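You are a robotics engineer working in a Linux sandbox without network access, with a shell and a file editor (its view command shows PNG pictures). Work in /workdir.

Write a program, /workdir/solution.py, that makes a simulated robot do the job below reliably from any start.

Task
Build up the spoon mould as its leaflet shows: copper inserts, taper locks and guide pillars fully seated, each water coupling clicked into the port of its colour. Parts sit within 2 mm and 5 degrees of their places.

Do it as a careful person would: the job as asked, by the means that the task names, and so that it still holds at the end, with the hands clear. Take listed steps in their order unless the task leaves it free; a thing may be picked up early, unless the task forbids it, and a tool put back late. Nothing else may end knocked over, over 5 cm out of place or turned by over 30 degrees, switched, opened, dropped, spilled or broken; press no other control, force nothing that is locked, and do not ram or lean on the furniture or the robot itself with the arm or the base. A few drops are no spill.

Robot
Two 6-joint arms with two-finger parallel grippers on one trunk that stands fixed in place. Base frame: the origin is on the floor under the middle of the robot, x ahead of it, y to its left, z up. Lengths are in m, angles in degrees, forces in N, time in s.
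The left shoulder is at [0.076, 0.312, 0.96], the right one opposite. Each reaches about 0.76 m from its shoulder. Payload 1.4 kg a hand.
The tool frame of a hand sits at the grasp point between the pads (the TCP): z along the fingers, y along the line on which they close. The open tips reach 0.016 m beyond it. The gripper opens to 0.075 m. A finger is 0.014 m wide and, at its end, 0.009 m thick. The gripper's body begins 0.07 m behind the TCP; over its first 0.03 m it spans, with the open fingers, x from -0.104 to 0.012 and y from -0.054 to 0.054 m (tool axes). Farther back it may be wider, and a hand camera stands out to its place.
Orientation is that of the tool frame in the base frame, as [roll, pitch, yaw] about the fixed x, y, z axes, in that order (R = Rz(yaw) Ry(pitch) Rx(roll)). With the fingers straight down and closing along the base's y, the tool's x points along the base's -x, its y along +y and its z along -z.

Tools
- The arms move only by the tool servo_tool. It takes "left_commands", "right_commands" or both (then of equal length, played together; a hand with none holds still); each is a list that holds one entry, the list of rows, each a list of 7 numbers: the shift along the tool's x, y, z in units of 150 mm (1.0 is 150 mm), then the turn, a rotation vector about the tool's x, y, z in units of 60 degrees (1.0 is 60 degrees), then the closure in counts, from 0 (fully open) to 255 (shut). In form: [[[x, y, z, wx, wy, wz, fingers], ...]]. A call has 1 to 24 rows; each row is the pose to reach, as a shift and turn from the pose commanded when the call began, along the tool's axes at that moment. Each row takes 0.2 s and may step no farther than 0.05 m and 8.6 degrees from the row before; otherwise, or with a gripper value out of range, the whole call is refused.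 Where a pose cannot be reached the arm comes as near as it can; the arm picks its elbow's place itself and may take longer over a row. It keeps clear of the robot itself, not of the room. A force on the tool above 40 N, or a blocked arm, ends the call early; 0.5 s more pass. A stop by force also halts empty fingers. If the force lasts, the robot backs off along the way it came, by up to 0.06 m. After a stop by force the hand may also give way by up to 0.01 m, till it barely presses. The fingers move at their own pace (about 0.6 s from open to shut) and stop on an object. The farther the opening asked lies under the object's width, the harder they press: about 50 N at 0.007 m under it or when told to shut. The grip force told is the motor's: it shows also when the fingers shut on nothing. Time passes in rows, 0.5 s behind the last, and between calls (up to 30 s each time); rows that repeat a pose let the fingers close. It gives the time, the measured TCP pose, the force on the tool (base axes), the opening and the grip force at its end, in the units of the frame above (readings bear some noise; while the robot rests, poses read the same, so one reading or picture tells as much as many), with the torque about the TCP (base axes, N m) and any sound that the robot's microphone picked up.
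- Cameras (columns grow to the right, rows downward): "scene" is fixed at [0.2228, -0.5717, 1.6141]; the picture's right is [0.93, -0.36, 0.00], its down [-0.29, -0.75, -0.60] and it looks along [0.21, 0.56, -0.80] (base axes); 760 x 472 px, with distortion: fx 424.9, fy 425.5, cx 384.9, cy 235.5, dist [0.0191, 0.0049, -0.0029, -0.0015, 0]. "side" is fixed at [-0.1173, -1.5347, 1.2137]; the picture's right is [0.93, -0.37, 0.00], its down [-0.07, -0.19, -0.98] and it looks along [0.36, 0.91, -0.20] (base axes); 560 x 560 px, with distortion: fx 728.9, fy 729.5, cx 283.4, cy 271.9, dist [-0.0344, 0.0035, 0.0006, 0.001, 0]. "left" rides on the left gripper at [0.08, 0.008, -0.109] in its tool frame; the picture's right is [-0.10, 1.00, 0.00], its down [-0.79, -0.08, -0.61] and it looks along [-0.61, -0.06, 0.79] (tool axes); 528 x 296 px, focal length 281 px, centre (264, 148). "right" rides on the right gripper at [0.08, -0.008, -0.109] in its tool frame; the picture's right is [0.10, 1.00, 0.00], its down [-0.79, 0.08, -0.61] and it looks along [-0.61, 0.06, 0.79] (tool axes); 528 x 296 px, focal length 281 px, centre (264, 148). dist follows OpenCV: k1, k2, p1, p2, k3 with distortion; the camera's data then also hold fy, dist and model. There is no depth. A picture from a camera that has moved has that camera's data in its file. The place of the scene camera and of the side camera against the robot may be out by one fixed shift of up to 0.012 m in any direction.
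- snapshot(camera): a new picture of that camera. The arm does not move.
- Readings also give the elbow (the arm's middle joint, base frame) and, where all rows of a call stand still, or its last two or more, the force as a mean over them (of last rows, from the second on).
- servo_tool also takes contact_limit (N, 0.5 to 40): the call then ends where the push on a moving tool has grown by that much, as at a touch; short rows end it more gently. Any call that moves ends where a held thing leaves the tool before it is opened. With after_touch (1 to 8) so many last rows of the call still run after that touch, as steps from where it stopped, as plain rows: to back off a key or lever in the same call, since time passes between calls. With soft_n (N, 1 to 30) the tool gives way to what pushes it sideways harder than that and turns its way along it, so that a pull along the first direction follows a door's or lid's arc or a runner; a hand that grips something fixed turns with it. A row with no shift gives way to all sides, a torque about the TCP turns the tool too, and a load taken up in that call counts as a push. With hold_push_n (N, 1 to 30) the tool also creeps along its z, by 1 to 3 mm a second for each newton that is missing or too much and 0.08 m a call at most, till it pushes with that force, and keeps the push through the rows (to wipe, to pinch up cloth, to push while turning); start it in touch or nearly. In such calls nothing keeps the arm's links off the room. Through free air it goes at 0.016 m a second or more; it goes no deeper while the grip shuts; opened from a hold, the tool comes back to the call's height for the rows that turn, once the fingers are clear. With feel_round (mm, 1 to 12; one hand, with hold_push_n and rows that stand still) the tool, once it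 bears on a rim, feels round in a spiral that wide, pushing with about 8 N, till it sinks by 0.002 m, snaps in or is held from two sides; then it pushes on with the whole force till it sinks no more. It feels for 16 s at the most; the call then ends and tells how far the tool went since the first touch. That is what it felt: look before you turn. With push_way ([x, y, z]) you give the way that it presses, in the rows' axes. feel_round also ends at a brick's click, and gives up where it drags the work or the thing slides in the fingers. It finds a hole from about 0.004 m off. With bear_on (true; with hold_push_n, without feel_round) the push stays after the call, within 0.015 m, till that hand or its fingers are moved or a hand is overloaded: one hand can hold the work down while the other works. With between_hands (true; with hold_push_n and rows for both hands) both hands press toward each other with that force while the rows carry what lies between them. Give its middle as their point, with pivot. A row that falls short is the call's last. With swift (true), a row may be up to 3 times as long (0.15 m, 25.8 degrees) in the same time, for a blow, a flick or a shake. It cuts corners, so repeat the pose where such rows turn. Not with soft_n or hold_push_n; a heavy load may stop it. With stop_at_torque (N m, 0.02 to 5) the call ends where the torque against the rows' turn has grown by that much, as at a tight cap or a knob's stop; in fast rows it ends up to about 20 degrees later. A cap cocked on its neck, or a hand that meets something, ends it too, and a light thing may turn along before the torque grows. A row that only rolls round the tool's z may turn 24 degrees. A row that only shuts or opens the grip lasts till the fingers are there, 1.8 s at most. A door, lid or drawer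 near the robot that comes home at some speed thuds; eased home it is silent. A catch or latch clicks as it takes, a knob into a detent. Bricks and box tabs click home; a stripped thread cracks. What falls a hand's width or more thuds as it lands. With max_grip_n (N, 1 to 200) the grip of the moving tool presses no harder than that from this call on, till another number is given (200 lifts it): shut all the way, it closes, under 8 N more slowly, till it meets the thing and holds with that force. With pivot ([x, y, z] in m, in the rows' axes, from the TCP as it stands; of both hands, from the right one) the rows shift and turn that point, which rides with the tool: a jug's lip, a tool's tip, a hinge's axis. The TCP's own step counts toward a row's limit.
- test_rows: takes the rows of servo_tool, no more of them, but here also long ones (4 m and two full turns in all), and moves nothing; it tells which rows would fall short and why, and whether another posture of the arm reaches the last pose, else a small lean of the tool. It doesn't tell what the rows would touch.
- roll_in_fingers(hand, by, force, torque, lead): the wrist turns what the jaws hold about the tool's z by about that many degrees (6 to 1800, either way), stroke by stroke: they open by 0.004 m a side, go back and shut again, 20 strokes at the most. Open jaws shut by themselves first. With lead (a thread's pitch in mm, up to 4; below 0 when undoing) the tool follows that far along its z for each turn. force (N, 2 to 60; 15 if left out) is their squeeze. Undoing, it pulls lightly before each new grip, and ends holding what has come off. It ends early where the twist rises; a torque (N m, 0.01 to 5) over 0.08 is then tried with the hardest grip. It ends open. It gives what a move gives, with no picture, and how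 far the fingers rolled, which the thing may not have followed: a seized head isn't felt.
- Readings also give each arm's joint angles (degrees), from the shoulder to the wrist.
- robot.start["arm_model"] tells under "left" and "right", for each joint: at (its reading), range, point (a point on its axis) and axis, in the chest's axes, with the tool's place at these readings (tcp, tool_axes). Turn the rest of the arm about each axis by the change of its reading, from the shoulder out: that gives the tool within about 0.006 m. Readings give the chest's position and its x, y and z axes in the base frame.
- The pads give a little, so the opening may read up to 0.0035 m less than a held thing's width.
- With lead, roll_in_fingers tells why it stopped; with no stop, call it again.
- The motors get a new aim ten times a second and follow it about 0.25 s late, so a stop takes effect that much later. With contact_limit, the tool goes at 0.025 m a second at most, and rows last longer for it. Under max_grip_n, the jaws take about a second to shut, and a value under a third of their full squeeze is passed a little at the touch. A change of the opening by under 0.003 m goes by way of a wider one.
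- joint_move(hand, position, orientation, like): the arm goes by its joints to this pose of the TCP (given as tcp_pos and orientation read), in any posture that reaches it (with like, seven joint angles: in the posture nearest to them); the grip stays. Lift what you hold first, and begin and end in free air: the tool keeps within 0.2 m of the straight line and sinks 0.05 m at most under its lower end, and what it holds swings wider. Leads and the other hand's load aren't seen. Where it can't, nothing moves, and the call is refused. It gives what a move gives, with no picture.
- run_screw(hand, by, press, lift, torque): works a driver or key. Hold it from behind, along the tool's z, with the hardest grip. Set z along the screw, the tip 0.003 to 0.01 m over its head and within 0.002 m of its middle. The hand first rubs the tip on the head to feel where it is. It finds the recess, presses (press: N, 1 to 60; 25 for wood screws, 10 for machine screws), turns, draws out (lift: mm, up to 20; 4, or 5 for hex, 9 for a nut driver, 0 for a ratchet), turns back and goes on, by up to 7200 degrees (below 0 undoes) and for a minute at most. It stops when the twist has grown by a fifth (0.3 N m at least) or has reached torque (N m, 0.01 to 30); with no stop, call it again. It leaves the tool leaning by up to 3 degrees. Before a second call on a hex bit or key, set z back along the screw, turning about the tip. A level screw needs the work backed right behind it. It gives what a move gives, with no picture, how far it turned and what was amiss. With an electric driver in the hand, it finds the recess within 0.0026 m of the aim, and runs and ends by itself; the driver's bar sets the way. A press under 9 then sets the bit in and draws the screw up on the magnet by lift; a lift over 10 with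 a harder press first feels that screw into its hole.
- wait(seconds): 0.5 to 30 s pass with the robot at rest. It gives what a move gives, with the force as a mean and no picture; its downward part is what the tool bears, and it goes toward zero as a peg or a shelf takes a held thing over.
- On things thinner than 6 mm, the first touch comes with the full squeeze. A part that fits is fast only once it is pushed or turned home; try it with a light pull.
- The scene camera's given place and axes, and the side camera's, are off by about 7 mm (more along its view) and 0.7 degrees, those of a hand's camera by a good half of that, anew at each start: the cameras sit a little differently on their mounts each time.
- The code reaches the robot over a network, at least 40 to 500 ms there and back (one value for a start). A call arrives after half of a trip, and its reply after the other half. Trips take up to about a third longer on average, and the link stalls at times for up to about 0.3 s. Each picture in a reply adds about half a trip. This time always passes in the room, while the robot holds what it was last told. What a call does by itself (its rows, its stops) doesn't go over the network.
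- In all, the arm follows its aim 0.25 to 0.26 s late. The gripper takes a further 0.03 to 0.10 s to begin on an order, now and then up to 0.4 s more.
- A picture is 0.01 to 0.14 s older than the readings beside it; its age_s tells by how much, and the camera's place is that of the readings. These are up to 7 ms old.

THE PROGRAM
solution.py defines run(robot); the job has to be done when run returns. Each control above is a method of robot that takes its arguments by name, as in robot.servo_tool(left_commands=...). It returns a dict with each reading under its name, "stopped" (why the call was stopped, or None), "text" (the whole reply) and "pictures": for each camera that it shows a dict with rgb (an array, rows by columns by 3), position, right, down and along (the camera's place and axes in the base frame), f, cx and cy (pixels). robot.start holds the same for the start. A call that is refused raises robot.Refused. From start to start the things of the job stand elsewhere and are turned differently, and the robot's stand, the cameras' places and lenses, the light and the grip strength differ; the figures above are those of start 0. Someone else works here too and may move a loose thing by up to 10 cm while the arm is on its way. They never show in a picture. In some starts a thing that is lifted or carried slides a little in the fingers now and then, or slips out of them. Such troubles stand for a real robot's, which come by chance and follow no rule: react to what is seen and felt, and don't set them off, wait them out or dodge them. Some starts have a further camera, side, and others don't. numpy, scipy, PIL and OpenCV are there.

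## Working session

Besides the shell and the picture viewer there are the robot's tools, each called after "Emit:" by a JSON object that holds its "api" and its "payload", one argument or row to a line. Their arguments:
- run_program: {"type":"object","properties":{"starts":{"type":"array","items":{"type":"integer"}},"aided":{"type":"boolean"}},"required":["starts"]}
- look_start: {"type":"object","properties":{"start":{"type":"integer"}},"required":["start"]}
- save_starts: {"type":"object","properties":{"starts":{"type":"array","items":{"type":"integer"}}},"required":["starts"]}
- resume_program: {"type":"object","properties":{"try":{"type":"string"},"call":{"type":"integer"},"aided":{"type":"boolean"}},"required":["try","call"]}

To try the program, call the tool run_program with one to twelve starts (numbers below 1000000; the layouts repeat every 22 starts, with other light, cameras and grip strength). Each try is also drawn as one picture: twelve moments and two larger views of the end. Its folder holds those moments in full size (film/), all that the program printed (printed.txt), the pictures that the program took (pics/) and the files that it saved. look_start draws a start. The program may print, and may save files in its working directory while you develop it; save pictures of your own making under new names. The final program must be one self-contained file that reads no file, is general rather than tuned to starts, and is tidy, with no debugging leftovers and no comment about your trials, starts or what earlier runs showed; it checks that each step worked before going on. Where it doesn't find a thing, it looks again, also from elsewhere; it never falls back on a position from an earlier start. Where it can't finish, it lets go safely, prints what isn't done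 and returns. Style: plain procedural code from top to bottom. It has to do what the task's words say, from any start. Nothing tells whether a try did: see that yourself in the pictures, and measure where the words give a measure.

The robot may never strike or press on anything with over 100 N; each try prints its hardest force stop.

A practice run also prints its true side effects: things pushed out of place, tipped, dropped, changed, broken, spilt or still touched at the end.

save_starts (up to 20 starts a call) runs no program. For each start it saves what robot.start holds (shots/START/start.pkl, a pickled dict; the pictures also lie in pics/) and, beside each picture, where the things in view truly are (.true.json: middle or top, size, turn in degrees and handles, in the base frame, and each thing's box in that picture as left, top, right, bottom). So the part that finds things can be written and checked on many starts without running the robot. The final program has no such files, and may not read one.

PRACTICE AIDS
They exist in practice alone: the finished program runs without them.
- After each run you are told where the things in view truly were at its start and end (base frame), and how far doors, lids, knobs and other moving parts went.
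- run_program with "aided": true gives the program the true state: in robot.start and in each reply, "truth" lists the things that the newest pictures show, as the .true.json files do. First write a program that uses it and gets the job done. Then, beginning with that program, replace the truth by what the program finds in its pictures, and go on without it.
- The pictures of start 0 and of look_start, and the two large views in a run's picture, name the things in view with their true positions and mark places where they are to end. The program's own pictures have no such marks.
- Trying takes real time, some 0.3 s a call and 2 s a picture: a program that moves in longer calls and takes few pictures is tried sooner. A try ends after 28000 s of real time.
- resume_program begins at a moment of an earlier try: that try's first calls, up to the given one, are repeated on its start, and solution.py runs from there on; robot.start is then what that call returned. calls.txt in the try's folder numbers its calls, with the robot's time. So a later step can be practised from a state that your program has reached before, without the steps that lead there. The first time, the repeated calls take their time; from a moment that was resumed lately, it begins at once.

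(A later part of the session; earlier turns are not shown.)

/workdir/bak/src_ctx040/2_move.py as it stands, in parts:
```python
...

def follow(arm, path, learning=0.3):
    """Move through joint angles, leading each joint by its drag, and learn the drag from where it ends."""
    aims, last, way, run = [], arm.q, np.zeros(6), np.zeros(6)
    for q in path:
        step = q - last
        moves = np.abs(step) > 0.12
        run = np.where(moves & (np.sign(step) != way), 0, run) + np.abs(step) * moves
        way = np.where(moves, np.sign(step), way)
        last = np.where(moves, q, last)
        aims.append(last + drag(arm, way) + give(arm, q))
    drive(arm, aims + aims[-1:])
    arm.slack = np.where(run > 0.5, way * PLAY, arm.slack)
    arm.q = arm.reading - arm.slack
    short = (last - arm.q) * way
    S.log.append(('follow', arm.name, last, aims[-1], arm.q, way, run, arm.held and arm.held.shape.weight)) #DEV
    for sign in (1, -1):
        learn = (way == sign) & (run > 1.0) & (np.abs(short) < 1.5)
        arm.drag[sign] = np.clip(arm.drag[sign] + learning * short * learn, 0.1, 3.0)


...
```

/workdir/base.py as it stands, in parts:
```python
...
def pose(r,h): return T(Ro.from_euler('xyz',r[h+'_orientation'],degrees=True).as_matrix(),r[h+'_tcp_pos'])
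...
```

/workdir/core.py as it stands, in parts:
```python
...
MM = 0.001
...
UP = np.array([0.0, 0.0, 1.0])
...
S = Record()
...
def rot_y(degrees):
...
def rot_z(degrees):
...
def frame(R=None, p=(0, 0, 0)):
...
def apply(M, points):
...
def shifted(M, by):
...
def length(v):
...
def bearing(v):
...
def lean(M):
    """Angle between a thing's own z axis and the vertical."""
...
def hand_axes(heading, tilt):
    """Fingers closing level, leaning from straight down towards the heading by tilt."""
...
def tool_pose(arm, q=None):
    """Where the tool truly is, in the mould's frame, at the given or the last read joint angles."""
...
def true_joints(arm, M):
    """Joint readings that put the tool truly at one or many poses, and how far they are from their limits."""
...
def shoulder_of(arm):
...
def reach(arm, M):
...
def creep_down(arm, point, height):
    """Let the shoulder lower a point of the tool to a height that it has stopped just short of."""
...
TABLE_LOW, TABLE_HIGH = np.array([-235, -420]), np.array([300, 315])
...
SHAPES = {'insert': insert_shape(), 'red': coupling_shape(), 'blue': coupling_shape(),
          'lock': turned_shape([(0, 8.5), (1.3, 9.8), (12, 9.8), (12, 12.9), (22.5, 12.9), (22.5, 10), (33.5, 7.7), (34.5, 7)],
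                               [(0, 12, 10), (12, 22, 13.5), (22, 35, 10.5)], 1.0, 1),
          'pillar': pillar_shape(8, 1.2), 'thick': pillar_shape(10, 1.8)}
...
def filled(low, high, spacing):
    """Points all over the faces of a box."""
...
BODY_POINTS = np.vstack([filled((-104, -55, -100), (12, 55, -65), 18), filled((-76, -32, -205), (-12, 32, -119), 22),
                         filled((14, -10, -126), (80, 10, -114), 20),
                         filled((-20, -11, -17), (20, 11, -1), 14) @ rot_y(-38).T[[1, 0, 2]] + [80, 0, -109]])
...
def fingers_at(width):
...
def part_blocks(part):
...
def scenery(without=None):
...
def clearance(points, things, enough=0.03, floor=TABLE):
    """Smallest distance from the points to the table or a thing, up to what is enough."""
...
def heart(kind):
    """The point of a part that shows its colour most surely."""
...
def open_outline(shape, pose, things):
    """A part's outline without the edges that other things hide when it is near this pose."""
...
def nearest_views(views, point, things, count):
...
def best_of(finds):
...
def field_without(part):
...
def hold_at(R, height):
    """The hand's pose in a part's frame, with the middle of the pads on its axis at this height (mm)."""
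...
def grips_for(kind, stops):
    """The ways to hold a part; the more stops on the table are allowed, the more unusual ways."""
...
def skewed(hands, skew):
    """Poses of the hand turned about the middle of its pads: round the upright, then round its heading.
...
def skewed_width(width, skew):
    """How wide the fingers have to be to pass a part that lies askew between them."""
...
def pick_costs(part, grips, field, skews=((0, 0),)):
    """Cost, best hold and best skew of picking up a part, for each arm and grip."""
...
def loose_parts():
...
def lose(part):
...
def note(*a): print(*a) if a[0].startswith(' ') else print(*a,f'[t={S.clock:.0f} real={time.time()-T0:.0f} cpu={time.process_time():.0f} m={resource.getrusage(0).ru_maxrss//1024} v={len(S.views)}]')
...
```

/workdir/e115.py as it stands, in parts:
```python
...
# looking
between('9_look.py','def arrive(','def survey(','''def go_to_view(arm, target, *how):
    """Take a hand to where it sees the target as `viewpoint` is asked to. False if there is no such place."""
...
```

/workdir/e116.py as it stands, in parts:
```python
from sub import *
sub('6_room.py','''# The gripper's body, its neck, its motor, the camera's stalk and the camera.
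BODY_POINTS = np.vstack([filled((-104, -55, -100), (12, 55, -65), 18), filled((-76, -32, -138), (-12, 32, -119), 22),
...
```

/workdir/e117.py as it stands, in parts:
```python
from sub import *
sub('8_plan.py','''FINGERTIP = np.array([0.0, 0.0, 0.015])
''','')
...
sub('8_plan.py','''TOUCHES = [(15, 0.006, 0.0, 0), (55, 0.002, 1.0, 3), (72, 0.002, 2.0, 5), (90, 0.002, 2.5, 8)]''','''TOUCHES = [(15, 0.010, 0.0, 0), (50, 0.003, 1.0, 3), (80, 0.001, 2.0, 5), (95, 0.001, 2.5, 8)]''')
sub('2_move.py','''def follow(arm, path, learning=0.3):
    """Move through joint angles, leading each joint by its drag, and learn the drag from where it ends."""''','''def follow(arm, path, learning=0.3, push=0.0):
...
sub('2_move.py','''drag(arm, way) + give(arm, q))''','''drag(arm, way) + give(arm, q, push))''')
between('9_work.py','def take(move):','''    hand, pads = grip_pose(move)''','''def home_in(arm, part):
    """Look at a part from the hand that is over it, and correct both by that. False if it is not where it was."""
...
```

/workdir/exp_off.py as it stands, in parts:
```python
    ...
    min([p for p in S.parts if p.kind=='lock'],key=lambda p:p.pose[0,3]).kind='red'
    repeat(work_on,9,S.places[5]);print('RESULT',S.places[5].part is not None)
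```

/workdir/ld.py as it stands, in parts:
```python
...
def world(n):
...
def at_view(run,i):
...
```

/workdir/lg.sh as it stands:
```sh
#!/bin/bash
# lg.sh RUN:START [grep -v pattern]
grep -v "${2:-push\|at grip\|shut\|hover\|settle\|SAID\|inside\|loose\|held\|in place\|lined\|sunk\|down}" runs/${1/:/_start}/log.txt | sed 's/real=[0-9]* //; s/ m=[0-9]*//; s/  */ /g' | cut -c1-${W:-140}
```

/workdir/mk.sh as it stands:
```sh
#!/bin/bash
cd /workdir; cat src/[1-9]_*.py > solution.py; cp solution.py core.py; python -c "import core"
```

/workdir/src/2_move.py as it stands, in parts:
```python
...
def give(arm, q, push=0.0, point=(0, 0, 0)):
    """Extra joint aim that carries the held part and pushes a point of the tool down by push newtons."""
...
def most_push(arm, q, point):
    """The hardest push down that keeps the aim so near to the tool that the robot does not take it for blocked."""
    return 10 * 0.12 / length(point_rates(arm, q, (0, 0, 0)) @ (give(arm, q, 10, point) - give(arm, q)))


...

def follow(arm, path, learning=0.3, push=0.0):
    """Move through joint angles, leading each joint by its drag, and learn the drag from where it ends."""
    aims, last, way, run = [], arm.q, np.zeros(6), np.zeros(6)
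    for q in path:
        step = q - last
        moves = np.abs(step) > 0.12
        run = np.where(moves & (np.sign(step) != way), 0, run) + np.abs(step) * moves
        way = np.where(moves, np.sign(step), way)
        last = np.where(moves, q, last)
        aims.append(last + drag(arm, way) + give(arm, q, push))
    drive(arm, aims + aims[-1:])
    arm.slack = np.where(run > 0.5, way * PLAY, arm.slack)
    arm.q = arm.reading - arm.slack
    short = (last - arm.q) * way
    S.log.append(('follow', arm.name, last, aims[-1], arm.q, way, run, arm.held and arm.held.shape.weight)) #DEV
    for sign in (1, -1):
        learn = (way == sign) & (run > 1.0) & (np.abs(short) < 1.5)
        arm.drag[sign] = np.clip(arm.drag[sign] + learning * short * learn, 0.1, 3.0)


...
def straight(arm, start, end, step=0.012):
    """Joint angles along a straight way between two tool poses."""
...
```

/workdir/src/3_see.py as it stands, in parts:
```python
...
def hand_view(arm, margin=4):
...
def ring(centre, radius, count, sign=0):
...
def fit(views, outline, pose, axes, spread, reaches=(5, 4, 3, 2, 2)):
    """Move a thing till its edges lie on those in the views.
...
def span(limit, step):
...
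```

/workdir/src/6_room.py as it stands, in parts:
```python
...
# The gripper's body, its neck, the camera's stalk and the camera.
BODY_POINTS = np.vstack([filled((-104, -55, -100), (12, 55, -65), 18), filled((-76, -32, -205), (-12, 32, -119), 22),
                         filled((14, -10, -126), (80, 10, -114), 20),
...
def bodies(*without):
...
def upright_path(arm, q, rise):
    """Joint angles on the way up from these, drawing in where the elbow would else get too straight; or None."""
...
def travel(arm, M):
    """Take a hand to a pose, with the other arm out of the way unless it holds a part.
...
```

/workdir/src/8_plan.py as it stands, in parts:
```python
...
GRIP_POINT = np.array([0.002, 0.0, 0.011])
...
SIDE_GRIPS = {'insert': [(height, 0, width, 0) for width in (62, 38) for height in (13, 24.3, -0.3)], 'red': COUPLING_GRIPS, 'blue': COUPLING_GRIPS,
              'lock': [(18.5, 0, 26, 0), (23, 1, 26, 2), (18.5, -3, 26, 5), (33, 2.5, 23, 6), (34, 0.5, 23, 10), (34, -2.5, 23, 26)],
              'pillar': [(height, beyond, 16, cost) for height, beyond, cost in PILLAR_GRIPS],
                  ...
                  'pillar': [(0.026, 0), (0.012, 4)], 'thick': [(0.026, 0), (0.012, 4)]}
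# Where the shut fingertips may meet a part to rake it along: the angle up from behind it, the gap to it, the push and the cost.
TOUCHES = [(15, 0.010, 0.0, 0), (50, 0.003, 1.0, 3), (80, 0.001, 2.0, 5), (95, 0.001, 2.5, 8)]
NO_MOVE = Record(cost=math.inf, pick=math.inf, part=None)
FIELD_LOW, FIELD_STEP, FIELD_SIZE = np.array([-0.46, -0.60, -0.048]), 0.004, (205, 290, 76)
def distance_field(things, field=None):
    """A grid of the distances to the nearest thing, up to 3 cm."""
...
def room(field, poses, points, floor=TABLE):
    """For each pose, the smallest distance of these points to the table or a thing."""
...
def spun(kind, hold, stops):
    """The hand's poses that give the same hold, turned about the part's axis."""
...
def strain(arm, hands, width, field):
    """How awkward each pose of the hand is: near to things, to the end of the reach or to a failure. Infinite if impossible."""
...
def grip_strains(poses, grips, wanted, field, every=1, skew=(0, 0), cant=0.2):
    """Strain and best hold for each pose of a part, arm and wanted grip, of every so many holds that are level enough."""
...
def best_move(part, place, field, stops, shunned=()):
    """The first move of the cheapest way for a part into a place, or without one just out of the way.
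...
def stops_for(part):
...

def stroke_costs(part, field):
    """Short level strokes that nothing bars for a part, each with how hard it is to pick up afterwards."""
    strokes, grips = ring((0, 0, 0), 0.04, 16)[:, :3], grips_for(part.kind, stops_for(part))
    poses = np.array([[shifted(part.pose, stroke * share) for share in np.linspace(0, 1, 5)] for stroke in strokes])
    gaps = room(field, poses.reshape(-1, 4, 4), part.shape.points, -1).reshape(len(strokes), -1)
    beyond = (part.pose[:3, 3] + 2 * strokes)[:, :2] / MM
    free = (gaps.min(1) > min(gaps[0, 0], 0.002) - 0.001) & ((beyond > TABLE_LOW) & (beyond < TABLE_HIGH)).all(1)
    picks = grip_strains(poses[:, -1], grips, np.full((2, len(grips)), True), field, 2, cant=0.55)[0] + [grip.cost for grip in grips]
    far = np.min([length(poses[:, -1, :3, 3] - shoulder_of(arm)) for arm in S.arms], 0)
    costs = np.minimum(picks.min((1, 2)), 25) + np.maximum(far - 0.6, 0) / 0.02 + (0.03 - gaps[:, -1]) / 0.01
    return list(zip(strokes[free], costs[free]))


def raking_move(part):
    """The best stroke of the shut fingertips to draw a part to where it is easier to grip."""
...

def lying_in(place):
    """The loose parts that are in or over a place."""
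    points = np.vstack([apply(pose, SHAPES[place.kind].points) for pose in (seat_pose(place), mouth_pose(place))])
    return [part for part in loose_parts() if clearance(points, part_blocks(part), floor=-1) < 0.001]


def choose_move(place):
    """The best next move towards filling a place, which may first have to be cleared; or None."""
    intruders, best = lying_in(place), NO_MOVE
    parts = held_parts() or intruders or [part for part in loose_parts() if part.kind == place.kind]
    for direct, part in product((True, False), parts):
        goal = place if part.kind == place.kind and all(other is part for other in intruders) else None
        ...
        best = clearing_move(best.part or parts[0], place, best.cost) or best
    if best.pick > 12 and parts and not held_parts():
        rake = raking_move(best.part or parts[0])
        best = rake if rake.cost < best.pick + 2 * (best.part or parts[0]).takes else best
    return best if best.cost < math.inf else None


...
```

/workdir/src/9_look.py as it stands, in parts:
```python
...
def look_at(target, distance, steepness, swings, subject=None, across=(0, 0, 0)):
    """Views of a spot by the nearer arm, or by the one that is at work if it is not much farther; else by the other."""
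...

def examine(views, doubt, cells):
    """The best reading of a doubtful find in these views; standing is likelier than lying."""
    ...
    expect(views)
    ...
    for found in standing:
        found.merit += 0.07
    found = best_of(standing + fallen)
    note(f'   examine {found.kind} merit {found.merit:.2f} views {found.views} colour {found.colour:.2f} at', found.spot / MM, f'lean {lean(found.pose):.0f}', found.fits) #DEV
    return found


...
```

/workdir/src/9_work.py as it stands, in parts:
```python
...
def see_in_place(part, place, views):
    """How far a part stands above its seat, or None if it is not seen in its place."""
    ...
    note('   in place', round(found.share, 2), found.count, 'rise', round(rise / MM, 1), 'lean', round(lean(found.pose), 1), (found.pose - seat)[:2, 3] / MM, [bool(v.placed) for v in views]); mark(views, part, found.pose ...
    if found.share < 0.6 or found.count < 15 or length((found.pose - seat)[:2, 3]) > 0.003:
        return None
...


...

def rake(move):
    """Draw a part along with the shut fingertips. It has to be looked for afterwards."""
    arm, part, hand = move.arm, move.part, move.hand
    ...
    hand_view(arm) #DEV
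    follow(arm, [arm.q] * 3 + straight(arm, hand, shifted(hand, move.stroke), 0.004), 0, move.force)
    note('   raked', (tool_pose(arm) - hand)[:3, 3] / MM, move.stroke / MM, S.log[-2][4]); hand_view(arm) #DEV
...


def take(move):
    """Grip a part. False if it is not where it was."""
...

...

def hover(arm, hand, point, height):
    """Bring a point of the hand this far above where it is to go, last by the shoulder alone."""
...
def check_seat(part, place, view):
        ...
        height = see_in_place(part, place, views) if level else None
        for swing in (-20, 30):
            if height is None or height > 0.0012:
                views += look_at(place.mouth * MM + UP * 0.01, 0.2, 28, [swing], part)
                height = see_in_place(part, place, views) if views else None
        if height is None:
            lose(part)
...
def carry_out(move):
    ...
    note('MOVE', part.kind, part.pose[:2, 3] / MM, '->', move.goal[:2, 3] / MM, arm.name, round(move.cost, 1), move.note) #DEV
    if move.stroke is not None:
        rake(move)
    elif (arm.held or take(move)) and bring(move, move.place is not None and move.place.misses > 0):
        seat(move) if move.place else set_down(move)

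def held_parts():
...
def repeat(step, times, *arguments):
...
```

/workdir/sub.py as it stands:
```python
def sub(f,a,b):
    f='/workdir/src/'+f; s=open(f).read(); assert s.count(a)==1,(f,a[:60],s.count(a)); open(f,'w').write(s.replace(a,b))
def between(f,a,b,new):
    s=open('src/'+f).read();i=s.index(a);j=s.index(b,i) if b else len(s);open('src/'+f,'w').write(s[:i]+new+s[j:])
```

```bash
cd /workdir; python - <<'E'
from sub import *
sub('9_look.py','''    found = best_of(standing + fallen)
''','''    found = best_of(standing + fallen)
    found.merit *= max(1, supple_share(views, found, things) / found.share) if found.merit > 0.3 else 1
''')
sub('9_look.py','''def examine(views, doubt, cells):''','''def supple_share(views, found, things):
    """The share of a part's edges that show if each view may be a little off its place."""
    outline = open_outline(found.shape, found.pose, things)
    fits = [fit([view], outline, found.pose, view.pose, np.repeat([0.15 if view.placed else 0.5, 0.0005], 3), (4, 3, 2))
            for view in nearest_views(views, apply(found.pose, heart(found.kind)), things, 8)]
    return sum(one.share * one.count for one in fits) / max(sum(one.count for one in fits), 1)


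def examine(views, doubt, cells):''')
sub('9_work.py',"if found.share < 0.6 or found.count < 15 or","if found.share < (0.5 if part.seated else 0.6) or found.count < 15 or")
sub('9_work.py',"""        for swing in (-20, 30):
            if height is None or height > 0.0012:
                views += look_at(place.mouth * MM + UP * 0.01, 0.2, 28, [swing], part)
                height = see_in_place(part, place, views) if views else None
""","""        for swing, steepness in ((-20, 28), (30, 28), (-60, 42)):
            if height is None or height > 0.0012 and steepness < 40:
                views += look_at(place.mouth * MM + UP * 0.01, 0.2, steepness, [swing], part)
                height = see_in_place(part, place, [one for one in views if one.placed] or views) if views else None
""")
E
./mk.sh; cat > t105.py <<'E'
from ld import *
for n in (15,18):
    world(n);p=max([p for p in S.parts if p.kind=='lock'],key=lambda p:p.pose[0,3]);f=field_without(p);G=grips_for('lock',1)
    print(n,p.pose[:3,3]/MM,[length(shoulder_of(a)-p.pose[:3,3]) for a in S.arms])
    for c in span(45,9):
        cost,spin,sk=pick_costs(p,G,f,[(0,c)]);cost=cost-(c/8)**2
        for k in np.argsort(cost.ravel())[:2]:
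            a,g=np.unravel_index(k,cost.shape)
            if not np.isfinite(cost[a,g]): continue
            H=skewed(p.pose@G[g].holds[spin[a,g]],(0,c));w=skewed_width(G[g].width,(0,c))+.009
            print(c,S.arms[a].name,round(cost[a,g],1),G[g].note,'q',true_joints(S.arms[a],H)[0].round(),'fing',round(clearance(apply(H,fingers_at(w)),scenery(p))/MM,1),'body',round(clearance(apply(H,BODY_POINTS*MM),scenery(p))/MM,1))
E
python t105.py
```

```text
15 [148.49 271.53 -40.5 ] [0.791525371810881, 0.7667103421585233]
-36 right 89.2 (0, 62.5, 34, -2.5) q [ 20.  85.  38.  -7.  89. -39.] fing -2.0 body -3.0
36 right 59.0 (0, 61.25, 34, -2.5) q [ 19.  86.  35.  -2. 104.  46.] fing 8.2 body 1.4
36 right 64.4 (0, 62.5, 34, -2.5) q [ 19.  84.  39.  -6. 105.  46.] fing 8.8 body -0.7
45 right 59.3 (0, 57.5, 34, 0.5) q [ 19.  85.  39.  -6. 105.  57.] fing 0.7 body -0.5
45 right 65.4 (0, 58.75, 34, 0.5) q [ 19.  85.  40.  -8. 106.  57.] fing 1.8 body -2.8
18 [215.  252.  -40.5] [0.7426262661189894, 0.9748024712781757]
-45 left 28.5 (0, 42.5, 33, 2.5) q [-2. 77. 47. -8. 93. 56.] fing 4.2 body 23.4
-45 left 28.6 (0, 45.0, 33, 2.5) q [ -4.  78.  47. -10.  88.  52.] fing 4.2 body 22.5
-36 left 21.0 (0, 52.5, 23, 1) q [ -2.  79.  47. -11.  92.  42.] fing -1.4 body 10.1
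-36 left 21.7 (0, 50.0, 23, 1) q [-3. 80. 42. -6. 90. 42.] fing -1.4 body 9.2
-27 left 24.2 (0, 55.0, 33, 2.5) q [ 0. 79. 41. -4. 99. 36.] fing 0.4 body 12.0
-27 left 25.5 (0, 55.0, 34, 0.5) q [ 0. 78. 43. -5. 99. 36.] fing 1.2 body 12.3
-18 left 33.0 (0, 58.75, 34, 0.5) q [  1.  78.  43.  -6. 100.  25.] fing 2.0 body 1.0
-18 left 34.5 (0, 60.0, 34, 0.5) q [  1.  77.  46.  -9. 100.  25.] fing 1.8 body 0.0
-9 left 51.4 (0, 63.75, 34, -2.5) q [-6. 83. 35. -5. 66. -4.] fing 18.6 body -0.4
-9 left 60.1 (0, 61.25, 34, 0.5) q [  3.  80.  39.  -4. 107.  18.] fing -2.0 body -1.3
0 left 16.3 (0, 62.5, 34, 0.5) q [ -4.  81.  38.  -5.  72. -11.] fing 14.7 body 5.8
0 left 20.8 (0, 63.75, 33, 2.5) q [ -4.  81.  40.  -8.  72. -11.] fing 14.3 body 1.4
9 left 14.5 (0, 61.25, 33, 2.5) q [ -2.  80.  41.  -6.  78. -18.] fing 2.2 body 5.4
9 left 16.5 (0, 61.25, 34, 0.5) q [ -2.  78.  43.  -8.  78. -18.] fing 4.2 body 6.4
18 left 20.4 (0, 60.0, 33, 2.5) q [ -3.  82.  36.  -2.  68. -34.] fing 2.0 body 6.5
18 left 20.5 (0, 60.0, 34, 0.5) q [ -3.  80.  39.  -4.  68. -34.] fing 3.5 body 7.5
27 left 20.4 (0, 57.5, 33, 2.5) q [ -3.  80.  41.  -5.  68. -45.] fing 2.6 body 11.0
27 left 20.6 (0, 58.75, 33, 2.5) q [ -3.  79.  43.  -7.  66. -45.] fing 3.2 body 8.0
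36 left 23.8 (0, 52.5, 23, 1) q [ -4.  83.  37.  -1.  61. -62.] fing -1.4 body 10.8
36 left 24.8 (0, 55.0, 33, 2.5) q [ -5.  81.  39.  -3.  58. -62.] fing 5.6 body 15.1
45 left 29.2 (0, 52.5, 33, 2.5) q [ -5.  79.  47. -10.  56. -71.] fing 4.2 body 18.4
45 left 29.3 (0, 50.0, 33, 2.5) q [ -4.  78.  47.  -9.  59. -71.] fing 4.2 body 22.7
```

```bash
cd /workdir; python - <<'E'
from sub import *
between('8_plan.py','# Where the shut fingertips may meet','NO_MOVE','')
between('8_plan.py','def stroke_costs','def lying_in','''def useful_strokes(part, field):
    """Short level strokes that nothing bars for a part and that make it easier to pick up, each with its gain."""
    strokes = np.vstack([np.zeros(3)] + [ring((0, 0, 0), size, 24)[:, :3] for size in (0.035, 0.065)])
    poses = np.array([[shifted(part.pose, stroke * share) for share in np.linspace(0, 1, 7)] for stroke in strokes])
    gaps = room(field, poses.reshape(-1, 4, 4), part.shape.points, -1).reshape(len(strokes), -1)
    ends, grips = poses[:, -1, :3, 3], grips_for(part.kind, stops_for(part))
    free = (gaps.min(1) > min(gaps[0, 0], 0.004) - 0.001) & (np.minimum(ends[:, :2] / MM - TABLE_LOW, TABLE_HIGH - ends[:, :2] / MM).min(1) > 20)
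    picks = grip_strains(poses[:, -1], grips, np.full((2, len(grips)), True), field, 2, cant=0.55)[0] + [grip.cost for grip in grips]
    far = np.min([length(ends - shoulder_of(arm)) for arm in S.arms], 0)
    costs = np.minimum(picks.min((1, 2)), 30) / 2 + np.maximum(far - 0.6, 0) / 0.005 + (0.03 - gaps[:, -1]) / 0.015
    return [(stroke, gain) for stroke, gain in zip(strokes[free], costs[0] - costs[free]) if gain > 2]


def nudging_move(part):
    """The best stroke of the shut fingers to shove a part to where it is easier to grip.

    They meet it low down and with their flank, since they would ride over it with their underside.
    """
    field, own, best = field_without(part), distance_field(part_blocks(part)), NO_MOVE
    middle, levels = apply(part.pose, UP * part.shape.height / 2), apply(part.pose, part.shape.points)[:, 2]
    angles = np.stack(np.meshgrid(span(60, 15), np.r_[-15:45:7.5, 45:72:3], span(90, 30)), -1).reshape(-1, 3)
    turns = np.array([frame(hand_axes(heading, tilt) @ rot_z(roll)) @ frame(p=-UP * 0.009) for heading, tilt, roll in angles])
    heights = [height for height in (0.011, 0.017, 0.025) if height < np.ptp(levels) - 0.005]
    for (stroke, gain), height, arm in product(useful_strokes(part, field), heights, S.arms):
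        hands = frame(rot_z(bearing(middle - shoulder_of(arm))), np.r_[middle[:2], levels.min() + height]) @ turns
        way = stroke / length(stroke)
        costs = height / 0.004 + np.abs(angles[:, 2]) / 60 + (np.maximum(-hands[:, :3, 2] @ way - 0.15, 0) / 0.15) ** 2
        rough = costs + strain(arm, shifted(hands, stroke / 2 - way * 0.02), 0, field)
        for i in [i for i in np.argsort(rough)[:5] if rough[i] < math.inf]:
            backs = np.array([shifted(hands[i], -way * back) for back in np.arange(0, 0.08, 0.002)])
            start = backs[(room(own, backs, fingers_at(0), -1) > 0.005).argmax()]
            cost = costs[i] - gain + strain(arm, np.array([shifted(start, stroke * share) for share in (0, 0.4, 0.8, 1.1)]), 0, field).max()
            if cost < best.cost:
                best = Record(cost=cost, arm=arm, part=part, hand=start, stroke=stroke)
                best.goal, best.note = shifted(part.pose, stroke), ('nudge', height, *angles[i].tolist(), round(float(gain), 1), round(float(costs[i]), 1)) #DEV
    return best


''')
sub('8_plan.py','''    if best.pick > 12 and parts and not held_parts():
        rake = raking_move(best.part or parts[0])
        best = rake if rake.cost < best.pick + 2 * (best.part or parts[0]).takes else best
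''','''    if parts and not held_parts() and best.pick + 5 * (best.part or parts[0]).takes > 22:
        nudge = nudging_move(best.part or parts[0])
        best = nudge if nudge.cost + 15 < best.pick + 5 * (best.part or parts[0]).takes else best
''')
sub('9_work.py','''def rake(move):
    """Draw a part along with the shut fingertips. It has to be looked for afterwards."""''','''def nudge(move):
    """Shove a part along with the shut fingers. It has to be looked for afterwards."""''')
sub('9_work.py',"follow(arm, [arm.q] * 3 + straight(arm, hand, shifted(hand, move.stroke), 0.004), 0, move.force)","follow(arm, straight(arm, hand, shifted(hand, move.stroke * 1.1), 0.004), learning=0)")
sub('9_work.py',"        rake(move)","        nudge(move)")
sub('2_move.py',"def follow(arm, path, learning=0.3, push=0.0):","def follow(arm, path, learning=0.3):")
sub('2_move.py',"give(arm, q, push))\n    drive","give(arm, q))\n    drive")
E
./mk.sh; cat > t106.py <<'E'
from ld import *
def show(m):
    if m is None or m.cost==math.inf: print('none');return
    print(m.arm.name,round(m.cost,1),m.note,m.part.pose[:2,3]/MM,m.goal[:2,3]/MM,time.process_time())
    if m.stroke is not None:
        for s in (0,1.1):
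            H=shifted(m.hand,m.stroke*s);print('   q',true_joints(m.arm,H)[0].round(),'fing',round(clearance(apply(H,fingers_at(0)),scenery(m.part))/MM,1),'body',round(clearance(apply(H,BODY_POINTS*MM),scenery(m.part))/MM,1),'over',round(-H[:3,2]@m.stroke/length(m.stroke),2))
def chain_(p,place):
    for k in range(4):
        m=choose_move(place);show(m)
        if m is None or m.stroke is None: break
        p.pose=m.goal
for n in (15,18):
    world(n);p=max([p for p in S.parts if p.kind=='lock'],key=lambda p:p.pose[0,3]);S.parts=[o for o in S.parts if o is p or o.kind not in('lock','insert')]
    for o in S.parts: o.doubts=0
    print(n);chain_(p,S.places[5])
S=at_view('044:252',79);p=[p for p in loose_parts() if p.kind=='pillar'][0];p.takes=1;p.fallen=True
print(best_move(p,S.places[10],field_without(p),3).note)
chain_(p,S.places[10])
E
python t106.py
```

```text
15
none
18
left 17.3 (0, (0, 62.5, 34, 0.5), [0, 0], 16.3, 1.1) [215. 252.] [-72.   0.] 43.354529284
(1, (0, 150.0, 9, 0), [36, 0], 57.8, 14.2)
right 73.0 (1, (0, 150.0, 9, 0), [36, 0], 57.8, 14.2) [ 167.63 -272.37] [-199.81 -281.62] 101.254734942
```

```bash
cd /workdir; cat > t107.py <<'E'
from ld import *
def go(p):
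    f=field_without(p);U=useful_strokes(p,f);print([(round(bearing(s)),round(length(s)*1000),round(g,1)) for s,g in U])
    m=nudging_move(p);print(m.cost,getattr(m,'note',0),getattr(m,'stroke',0),time.process_time())
world(15);p=max([p for p in S.parts if p.kind=='lock'],key=lambda p:p.pose[0,3]);S.parts=[o for o in S.parts if o is p or o.kind not in('lock','insert')]
print([(o.kind,o.pose[:2,3]/MM) for o in S.parts],S.leaflet,[shoulder_of(a) for a in S.arms]);go(p)
for a in S.arms:
  for h in (.011,.017,.025,.03):
    angles = np.stack(np.meshgrid(span(60, 15), np.r_[-15:45:7.5, 45:80:3], span(90, 30)), -1).reshape(-1, 3)
    turns = np.array([frame(hand_axes(heading, tilt) @ rot_z(roll)) @ frame(p=-UP * 0.009) for heading, tilt, roll in angles])
    hands = frame(rot_z(bearing(p.pose[:3,3] - shoulder_of(a))), p.pose[:3,3]+UP*h) @ turns
    c=strain(a,hands,0,field_without(p));i=c.argmin();print(a.name,h,c[i],angles[i],true_joints(a,hands[i])[0],clearance(apply(hands[i],BODY_POINTS*MM),scenery(p)))
S=at_view('044:252',79);p=[p for p in loose_parts() if p.kind=='pillar'][0];p.takes=1;p.fallen=True;go(p)
E
python t107.py
```

```text
[('lock', array([148.49, 271.53])), ('red', array([-98.99, 229.1 ])), ('blue', array([ 86.97, 201.53])), ('pillar', array([ 123.04, -149.91])), ('pillar', array([-104.65,  117.38])), ('pillar', array([120.92, -53.03])), ('thick', array([ 201.53, -258.09]))] [[ 0.89 -0.02  0.45  0.16]
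 [ 0.02  1.    0.01  0.  ]
 [-0.45  0.    0.89 -0.04]
 [ 0.    0.    0.    1.  ]] [array([-0.58,  0.07,  0.18]), array([-0.18, -0.38,  0.18])]
[(180, 35, 2.7), (-165, 35, 5.7), (-150, 35, 5.6), (-135, 35, 5.5), (-120, 35, 6.3), (-105, 35, 5.9), (-90, 35, 4.9), (-75, 35, 3.9), (-60, 35, 2.7), (165, 65, 16.5), (180, 65, 16.5), (-120, 65, 16.6), (-105, 65, 13.0)]
inf 0 0 10.77484307
left 0.011 inf [-60. -15. -90.] [nan nan nan nan nan nan] 0.0004219513837445954
left 0.017 inf [-60. -15. -90.] [nan nan nan nan nan nan] 0.0017536361418963586
left 0.025 inf [-60. -15. -90.] [nan nan nan nan nan nan] 0.002614415540783919
left 0.03 inf [-60. -15. -90.] [nan nan nan nan nan nan] 0.004559711848312635
right 0.011 inf [-60. -15. -90.] [nan nan nan nan nan nan] 0.008062732886087193
right 0.017 inf [-60. -15. -90.] [nan nan nan nan nan nan] 0.010786675884524477
right 0.025 inf [-60. -15. -90.] [nan nan nan nan nan nan] 0.014418599882440847
right 0.03 32.68955965813857 [  0.  72. -60.] [ 21.9   87.99  39.64 -14.88  93.63 -58.06] -0.002878867081896214
[(120, 35, 2.5), (135, 35, 4.0), (150, 35, 13.5), (165, 35, 14.7), (180, 35, 15.0), (-165, 35, 15.2), (-150, 35, 12.8), (-135, 35, 4.8), (-120, 35, 3.7), (-105, 35, 2.3), (120, 65, 3.6), (135, 65, 11.2), (150, 65, 16.2), (165, 65, 18.6), (180, 65, 22.0), (-120, 65, 5.3), (-105, 65, 2.8)]
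inf 0 0 32.743802083
```

```bash
cd /workdir; cat > t108.py <<'E'
from ld import *
world(15);p=max([p for p in S.parts if p.kind=='lock'],key=lambda p:p.pose[0,3]);S.parts=[p];a=S.arms[1]
print(a.offset,a.base[:3,3],length((shoulder_of(a)-p.pose[:3,3])[:2]))
b0=bearing(p.pose[:3,3]-shoulder_of(a));f=field_without(p)
BOX=filled((-104,-54,-100),(12,54,-70),18)*MM;CAM=BODY_POINTS[BODY_POINTS[:,0]>13]*MM
for h in (23,28,31,34,37):
  for roll in (0,-15,15,-30,30,-45,45,-60):
    G=np.stack(np.meshgrid(span(30,3),np.arange(50,80,1.)),-1).reshape(-1,2)
    H=np.array([p.pose[:3,3]*0 for _ in G]);H=np.array([frame(p=p.pose[:3,3])@hold_at(hand_axes(b0+d,t)@rot_z(roll),h) for d,t in G])
    q,sp=true_joints(a,H);ok=(sp.min(1)>0)
    if not ok.any(): continue
    c=room(f,H,CAM)/MM;b=room(f,H,BOX)/MM;s=np.where(ok,np.minimum(np.minimum(c,b),(np.nan_to_num(q[:,2])-30)),-99);i=s.argmax()
    if s[i]>-6: print(h,roll,G[i],'q3',q[i,2].round(1),'cam',c[i].round(1),'box',b[i].round(1),'cant',np.degrees(np.arcsin(H[i,2,1])).round())
E
python t108.py
```

```text
[-0.28  0.34  0.22 -5.86 -0.22 -0.17] [-0.42 -0.21 -0.78] 0.7341029696689322
23 -60 [ 0. 70.] q3 36.3 cam -1.1 box 0.2 cant -54.0
28 -45 [ 3. 69.] q3 35.5 cam -4.4 box 7.7 cant -41.0
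28 45 [-12.  68.] q3 36.7 cam -1.9 box 1.9 cant 41.0
28 -60 [ 0. 70.] q3 38.4 cam 1.2 box 2.7 cant -54.0
31 -45 [ 3. 69.] q3 37.1 cam -1.5 box 9.9 cant -41.0
31 45 [-12.  68.] q3 37.8 cam 1.1 box 3.3 cant 41.0
31 -60 [-3. 71.] q3 35.1 cam 9.1 box 3.6 cant -55.0
34 -45 [ 3. 69.] q3 38.1 cam -0.1 box 12.5 cant -41.0
34 45 [-12.  68.] q3 38.6 cam 3.7 box 4.6 cant 41.0
34 -60 [-3. 71.] q3 37.0 cam 10.4 box 4.9 cant -55.0
37 -45 [ 0. 70.] q3 38.3 cam 2.0 box 10.5 cant -42.0
37 45 [-12.  68.] q3 39.3 cam 6.5 box 6.0 cant 41.0
37 -60 [ 0. 69.] q3 38.8 cam 6.2 box 10.5 cant -54.0
```

```bash
cd /workdir; python - <<'E'
from sub import *
between('8_plan.py','def nudging_move','def lying_in','''def rod_grabs(part, arm):
    """Moves that take a standing pillar by its top to shove this part with: the easiest for each slant of the hand."""
    grabs = {}
    for rod in [rod for rod in loose_parts() if rod.shape.height > 0.07 and not rod.fallen and rod is not part]:
        field = field_without(rod)
        for tilt, height in product(range(20, 71, 10), (64, 69)):
            holds, width = spun(rod.kind, hold_at(hand_axes(0, tilt), height), 0), 2 * rod.shape.bodies[0][2] * MM
            costs = strain(arm, rod.pose @ holds, width + 0.009, field) + 3 * rod.takes + (height - 64) / 5
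            if costs.min() < grabs.get((tilt, height), NO_MOVE).cost:
                grabs[tilt, height] = Record(cost=costs.min(), arm=arm, part=rod, hold=holds[costs.argmin()], skew=(0, 0), width=width)
    return grabs.values()


def shoving_move(part):
    """The best stroke with the foot of a held pillar to shove a part to where it is easier to grip."""
    field, own, best = field_without(part), distance_field(part_blocks(part)), NO_MOVE
    foot = np.r_[apply(part.pose, UP * part.shape.height / 2)[:2], apply(part.pose, part.shape.points)[:, 2].min() + 0.008]
    headings, slants = (x.ravel() for x in np.meshgrid(span(45, 15), range(0, 41, 5)))
    strokes = useful_strokes(part, field)
    for arm in S.arms if strokes else []:
        out, grabs = bearing(foot - shoulder_of(arm)), rod_grabs(part, arm)
        rods = np.array([frame(rot_z(out + heading) @ rot_y(-slant), foot) for heading, slant in zip(headings, slants)])
        for stroke, gain in strokes:
            way, starts, points = stroke / length(stroke), rods.copy(), SHAPES['pillar'].points
            for _ in range(35):
                starts[room(own, starts, points, -1) < 0.008, :3, 3] -= 0.002 * way
            poses = np.vstack([shifted(starts, (stroke + 0.008 * way) * share) for share in (0, 0.33, 0.67, 1)])
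            barred = (room(field, poses, points, -1) < 0.002).reshape(4, -1).any(0)
            for grab in grabs:
                hold = frame(rot_z(-bearing(grab.hold[:3, 2]))) @ grab.hold
                costs = strain(arm, poses @ hold, grab.width, field).reshape(4, -1).max(0) + (slants / 20) ** 2 + grab.cost
                costs[barred] = math.inf
                if costs.min() - gain < best.cost:
                    best = Record(cost=costs.min() - gain, effort=costs.min(), arm=arm, part=part, grab=grab,
                                  hand=starts[costs.argmin()] @ hold, stroke=stroke + 0.008 * way)
                    best.goal, best.note = shifted(part.pose, stroke), ('shove', grab.part.pose[:2, 3] / MM, round(180 - lean(hold)), headings[costs.argmin()], slants[costs.argmin()], round(float(gain), 1), round(float(grab.cost), 1)) #DEV
    return best


''')
sub('8_plan.py',"NO_MOVE = Record(cost=math.inf, pick=math.inf, part=None)","NO_MOVE = Record(cost=math.inf, pick=math.inf, effort=math.inf, part=None)")
between('8_plan.py',"    if parts and not held_parts() and best.pick + 5","    return best if best.cost < math.inf",'''    if parts and not held_parts():
        part = best.part or parts[0]
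        hardship = best.pick + 5 * part.takes
        shove = shoving_move(part) if hardship > 14 else NO_MOVE
        best = shove if shove.effort + 7 < hardship else best
''')
sub('8_plan.py',", (34, 0.5, 23, 10), (34, -2.5, 23, 26)]",", (34, 0.5, 23, 10)]")
between('9_work.py','def nudge(move)','def take(move)','')
sub('9_work.py','def hover(arm','''def shove(move):
    """Shove a part along with the foot of the held pillar. It has to be looked for afterwards."""
    arm, part, hand = move.arm, move.part, move.hand
    above = tool_pose(arm, (upright_path(arm, reach(arm, hand), 0.03) or [reach(arm, hand)])[-1])
    travel(arm, above)
    hand_view(arm) #DEV
    follow(arm, straight(arm, above, hand, 0.005), learning=0)
    creep_down(arm, GRIP_POINT, apply(hand, GRIP_POINT)[2])
    note('   behind', (tool_pose(arm) - hand)[:3, 3] / MM, arm.q); S.robot.snapshot(camera='scene') #DEV
    S.failures.append(hand)
    part.pose, part.takes = shifted(part.pose, move.stroke / 2), 0
    lose(part)
    follow(arm, straight(arm, hand, shifted(hand, move.stroke), 0.004), learning=0)
    note('   shoved', (tool_pose(arm) - hand)[:3, 3] / MM, move.stroke / MM, S.log[-2][4]); S.robot.snapshot(camera='scene') #DEV
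    follow(arm, straight(arm, tool_pose(arm), shifted(hand, move.stroke * 0.85 + UP * 0.045)), learning=0)


def hover(arm''')
sub('9_work.py',"""    if move.stroke is not None:
        nudge(move)
""","""    if move.stroke is not None:
        if take(move.grab):
            shove(move)
""")
sub('6_room.py',"filled((-104, -55, -100), (12, 55, -65), 18)","filled((-104, -55, -100), (12, 55, -67), 18)")
E
./mk.sh; sed -i 's/if m.stroke is not None:/if m.stroke is not None and not print("   effort",m.effort):/; s/for s in (0,1.1)/for s in (0,1)/' t106.py; python t106.py
```

```text
15
right -9.0 ('shove', array([ 123.04, -149.91]), 30, 0, 30, 16.5, 1.0) [148.49 271.53] [ 85.71 288.35] 23.434831275
   effort 7.445296961310467
   q [15. 75. 43.  8. 87. -1.] fing 21.3 body 6.4 over 0.18
   q [22. 68. 55.  2. 94.  3.] fing 30.0 body 6.4 over 0.18
left 8.0 (0, (0, 57.5, 23, 1), [0, 0], 7.0, 0.9) [ 85.71 288.35] [-72.  -0.] 26.235929959
18
left -18.3 ('shove', array([ -86., -266.]), 50, -15, 20, 20.4, 0.0) [215. 252.] [150. 252.] 47.464257668
   effort 2.126624200350021
   q [ -5.  79.  42. -14.  71.  -8.] fing 30.0 body 19.3 over 0.91
   q [ -5.  59.  83. -36.  71.  -9.] fing 30.0 body 19.3 over 0.91
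left 1.6 (0, (0, 45.0, 18.5, 0), [0, 0], 0.1, 1.5) [150. 252.] [-72.   0.] 47.951235087
(1, (0, 150.0, 9, 0), [48, 0], 55.6, 14.2)
right -18.7 ('shove', array([ 113.3 , -146.74]), 60, -15, 5, 22.0, 1.0) [ 167.63 -272.37] [ 102.63 -272.37] 96.62245418
   effort 3.3110352516849932
   q [  7.  76.  42.  -4. 106.   6.] fing 30.0 body 12.8 over 0.89
   q [  8.  57.  82. -24. 107.   6.] fing 30.0 body 12.8 over 0.89
right 14.5 (1, (0, 140.0, 9, 0), [0, 0], 8.4, 5.1) [ 102.63 -272.37] [-199.81 -176.62] 122.181924325
```

```bash
cd /workdir; cp exp_off.py exp.py; sed -i 's/repeat(work_on,9,/repeat(work_on,7,/' exp.py
```

```text
(no output)
```

Emit:
{"api": "resume_program", "payload": {
  "try": "030_start169",
  "call": 54
}}

```text
start 169: the program ran to its end; ended at 499 s after 159 calls; force stops 0; side effects: none; picture: runs/045_start169/film.png
truly, at the start (base frame, m): cavity insert middle [0.379, 0.028, 0.752], turned -152.0 degrees; cavity insert middle [0.489, 0.118, 0.752], turned -23.0 degrees; cavity insert middle [0.282, -0.105, 0.752], turned -31.0 degrees; cavity insert middle [0.322, -0.032, 0.752], turned 134.0 degrees; guide pillar middle [0.491, -0.282, 0.778], turned 53.0 degrees; guide pillar middle [0.424, -0.352, 0.778], turned 77.0 degrees; guide pillar middle [0.452, -0.002, 0.778], turned -70.0 degrees; thick guide pillar middle [0.403, -0.484, 0.778], turned -2.0 degrees; taper lock middle [0.57, 0.031, 0.757], turned 78.0 degrees; taper lock middle [0.74, -0.073, 0.757], turned -119.0 degrees; blue water coupling middle [0.647, -0.078, 0.763], turned 101.0 degrees; red water coupling middle [0.535, 0.073, 0.763], turned 57.0 degrees; blue hose plug middle [0.062, -0.399, 0.747], turned 135.0 degrees; yellow hose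 plug middle [0.034, -0.371, 0.747], turned 135.0 degrees; yellow hose plug middle [0.091, -0.427, 0.747], turned 135.0 degrees; mould leaflet middle [0.622, -0.336, 0.873], turned -135.0 degrees
truly, at the end (base frame, m): cavity insert middle [0.379, 0.028, 0.752], turned -152.0 degrees; cavity insert middle [0.489, 0.118, 0.752], turned -23.0 degrees; cavity insert middle [0.282, -0.105, 0.752], turned -31.0 degrees; cavity insert middle [0.322, -0.032, 0.752], turned 134.0 degrees; guide pillar middle [0.491, -0.282, 0.778], turned 53.0 degrees; guide pillar middle [0.23, -0.143, 0.778], turned -47.0 degrees; guide pillar middle [0.452, -0.002, 0.778], turned -70.0 degrees; thick guide pillar middle [0.403, -0.484, 0.778], turned -2.0 degrees; taper lock middle [0.57, 0.031, 0.757], turned 78.0 degrees; taper lock middle [0.391, -0.108, 0.786], turned -103.0 degrees; blue water coupling middle [0.647, -0.078, 0.763], turned 101.0 degrees; red water coupling middle [0.535, 0.073, 0.763], turned 57.0 degrees; yellow hose plug middle [0.091, -0.427, 0.747], turned 135.0 degrees; blue hose plug middle [0.062, -0.399, 0.747], turned 135.0 degrees; mould leaflet middle [0.622, -0.336, 0.873], turned -135.0 degrees; yellow hose plug middle [0.034, -0.371, 0.747], turned 135.0 degrees

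RESULT True
END [t=499 real=749 cpu=76 m=260 v=23]
```

```bash
cd /workdir; W=190 ./lg.sh 045:169 "lined\|push\|gap"
```

```text
MOVE lock [148.5 271.5] -> [ 85.7 288.4] right -7.9 ('shove', array([ 123. , -149.9]), 30, 0, 30, 15.6, 1.0) [t=175 cpu=18 v=0]
 loose 0.93 0.93 75 0.81 [ 0.6 0.4 -0.5] [False]
 sunk [-1.2 -0.4 -0.7] [ 0. 0. 0.1 -0. -0.1 -0.3]
 at grip [-0.7 0. -0.8]
 shut 0.0149
 behind [-1.2 0. -2. ] [15.2 75.2 41.5 8.2 87.1 -0.4]
 shoved [-67.6 18.7 -7.5] [-70.5 18.9 0. ] [14.6, 5.2, -4.6]
MOVE pillar [ 123. -149.9] -> [-163. -140.] right 5.0 (1, 'held', [0, 0], 0.0, 4.0) [t=228 cpu=22 v=2]
 hover [ 3.7 11.2 13.6] False [ 0. 0. 0. -0.3 -0. -0.5]
 held 0.78 89 [-0.3 0.1 0.2 1.7 0.1 -2. ] 0.76 87 [-0.6 -0.2 0.3 1.4 -0.1 1. ]
 down [2.3 1.4 1.5] 0.38211183245659186 8.537736462515939e-07
 down [-0.8 1.4 1.1]
 loose 0.94 0.94 65 0.4 [ 0.5 -1.2 -2. ] [False]
 stock lock fallen=False merit 0.89 views 2 colour 0.53 at [119.4 297.1 -23.1] lean 0 [0.89]
 claim lock merit 0.89 at [119.4 297.1 -23.1] lean 0 [0.89]
MOVE lock [119.4 297.1] -> [119.4 232.1] left -7.8 ('shove', array([-163.3, -139.8]), 30, 0, 30, 14.1, 1.0) [t=255 cpu=40 v=6]
 loose 0.95 0.96 77 0.8 [ 1.9 -0.5 1.4] [False]
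 sunk [1.9 0.3 1.4] [ 0. -0.2 -0. -0.3 0.4 0.3]
 at grip [2.5 0.1 0.4]
 sunk [0.2 1.5 0.8] [-0.1 0. -0.3 0.4 0.3 0.1]
 at grip [-0.2 1.6 -0.1]
 shut 0.0148
 behind [ 1.7 3.1 -5.3] [24.2 77.7 37.1 -0.4 88.5 -1.5]
 shoved [ 0.9 -70.8 -3.6] [ -0. -73. 0.] [13.4, -7.5, -3.7]
MOVE pillar [-163.3 -139.8] -> [-163. -140.] left 5.0 (1, 'held', [0, 0], 0.0, 4.0) [t=329 cpu=44 v=8]
 hover [ 4.8 -2.6 14.3] True [-0.1 -0. -0.1 1.2 -1. -2.1]
 held 0.81 90 [-0.2 0.2 0.1 0.8 -0. 0.8] 0.7 91 [ 0.1 16. -0.1 -14.3 -0. 18.3]
 down [ 3.6 -2.9 -1.1] 0.7346454922296922 0.0
 down [ 3.6 -2.9 -1.1]
 loose 0.92 0.92 77 0.68 [-0.1 0.7 -1. ] [True]
 stock lock fallen=False merit 0.89 views 2 colour 0.53 at [136. 270.7 -22.4] lean 0 [0.89]
 claim lock merit 0.89 at [136. 270.7 -22.4] lean 0 [0.89]
MOVE lock [136. 270.7] -> [ 73.2 287.5] right -11.4 ('shove', array([-159.6, -142.2]), 30, -15, 30, 18.8, 1.0) [t=354 cpu=62 v=12]
 loose 0.92 0.92 79 0.42 [-1.9 1.6 1.4] [False]
 sunk [-0.3 -0.9 -0.8] [ 0. 0.4 -0.2 0.4 0. -0.3]
 at grip [-0.2 -0.9 -1.2]
 shut 0.0146
 behind [ 2.7 5.6 19.6] [ 19.8 73.6 40.7 9.4 103.5 8.7]
 shoved [-60.8 25. 11. ] [-70.5 18.9 0. ] [13.0, 5.4, -2.5]
MOVE pillar [-159.6 -142.2] -> [-163. -140.] right 5.0 (1, 'held', [0, 0], 0.0, 4.0) [t=405 cpu=66 v=14]
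 hover [ 2.9 9.8 14.8] False [ 0. 0. 0. -0.3 -0. -0.5]
 held 0.94 88 [ 0.1 -0.2 -0. -0.5 0.1 1.1] 0.97 88 [ 0.2 1.6 -0.1 -2.5 0.3 3.9]
 down [-0.2 3. -0.5] 0.2841110320832396 0.0
 down [-0.2 3. -0.5]
 loose 0.98 0.96 76 0.44 [-0.8 -1.4 -1.8] [False]
 stock lock fallen=False merit 0.86 views 2 colour 0.67 at [ 92.9 287. -22.3] lean 0 [0.86]
 claim lock merit 0.86 at [ 92.9 287. -22.3] lean 0 [0.86]
MOVE lock [ 92.9 287. ] -> [-72. 0.] left 11.0 (0, (0, 61.25, 33, 2.5), [0, 0], 9.9, 1.1) [t=433 cpu=71 v=18]
 loose 0.23 0.98 55 0.79 [-2.4 2.5 -0.7] [False]
 sunk [-0.8 -0.8 -2.2] [ 0.1 0. 0.2 0.1 0.2 -0.1]
 at grip [-0.4 -0.7 -1.7]
 shut 0.0223
 hover [ 5.9 -0.7 15.3] True [-0.1 -0.4 -0.2 -1.4 1.4 -1.3]
 held 0.61 65 [ 0.1 0. -0.2 -2.3 1. 1.8] 0.76 66 [ 0.8 0.5 -1.4 -3.5 1.1 4.5]
 held 0.77 106 [ 0.1 -1. -0.1 -4.9 1.1 2.4] 0.86 105 [ 0.7 1.7 -1.1 -5.1 1.6 3.4]
 settle [10.0, 3.3, 1.2, 1.9, 2.8, 2.0, 1.8, 0.7] down [-0.3 0.3 -1.6] lean 1.1 depth 12
 held 0.81 39 [ 0. -0. -0. 3.2 0.3 -1.1] 0.72 39 [ -0.4 -18.6 0.5 -0.9 0.4 6. ]
 inside [ -3.1 0.1 -14.4] False
 in place 0.75 57 rise 0.1 lean 0.0 [-0. -0.] [True]
RESULT True
END [t=499 cpu=76 v=23]
```

Emit:
{"api": "resume_program", "payload": {
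  "try": "038_start238",
  "call": 54
}}

```text
start 238: the program ran to its end; ended at 377 s after 128 calls; force stops 0; side effects: none; picture: runs/046_start238/film.png
truly, at the start (base frame, m): cavity insert middle [0.484, 0.281, 0.752], turned -8.0 degrees; cavity insert middle [0.42, -0.006, 0.752], turned -53.0 degrees; cavity insert middle [0.409, -0.155, 0.752], turned -154.0 degrees; cavity insert middle [0.42, -0.085, 0.752], turned 6.0 degrees; guide pillar middle [0.526, -0.296, 0.778], turned -5.0 degrees; guide pillar middle [0.622, -0.138, 0.778], turned 171.0 degrees; guide pillar middle [0.691, 0.007, 0.778], turned -87.0 degrees; thick guide pillar middle [0.489, -0.216, 0.778], turned -76.0 degrees; taper lock middle [0.79, 0.302, 0.757], turned -151.0 degrees; taper lock middle [0.497, 0.344, 0.757], turned 39.0 degrees; blue water coupling middle [0.408, 0.285, 0.763], turned -110.0 degrees; red water coupling middle [0.476, 0.181, 0.763], turned 33.0 degrees; blue hose plug middle [0.396, -0.388, 0.747], turned 180.0 degrees; yellow hose plug middle [0.436, -0.388, 0.747], turned 180.0 degrees; blue hose plug middle [0.476, -0.388, 0.747], turned 180.0 degrees; yellow hose plug middle [0.516, -0.388, 0.747], turned 180.0 degrees
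truly, at the end (base frame, m): cavity insert middle [0.484, 0.281, 0.752], turned -8.0 degrees; cavity insert middle [0.42, -0.006, 0.752], turned -53.0 degrees; cavity insert middle [0.409, -0.155, 0.752], turned -154.0 degrees; cavity insert middle [0.42, -0.085, 0.752], turned 6.0 degrees; guide pillar middle [0.526, -0.296, 0.778], turned -5.0 degrees; guide pillar middle [0.622, -0.138, 0.778], turned 171.0 degrees; guide pillar middle [0.691, 0.007, 0.778], turned -87.0 degrees; thick guide pillar middle [0.385, -0.301, 0.778], turned -88.0 degrees; taper lock middle [0.503, 0.05, 0.786], turned -131.0 degrees; taper lock middle [0.497, 0.344, 0.757], turned 39.0 degrees; blue water coupling middle [0.408, 0.285, 0.763], turned -110.0 degrees; red water coupling middle [0.476, 0.181, 0.763], turned 33.0 degrees; blue hose plug middle [0.396, -0.388, 0.747], turned 180.0 degrees; mould leaflet middle [0.815, 0.049, 0.873], turned -90.0 degrees; yellow hose plug middle [0.436, -0.388, 0.747], turned 180.0 degrees; blue hose plug middle [0.476, -0.388, 0.747], turned 180.0 degrees
the held thing left th
RESULT True
END [t=377 real=471 cpu=45 m=306 v=17]
```

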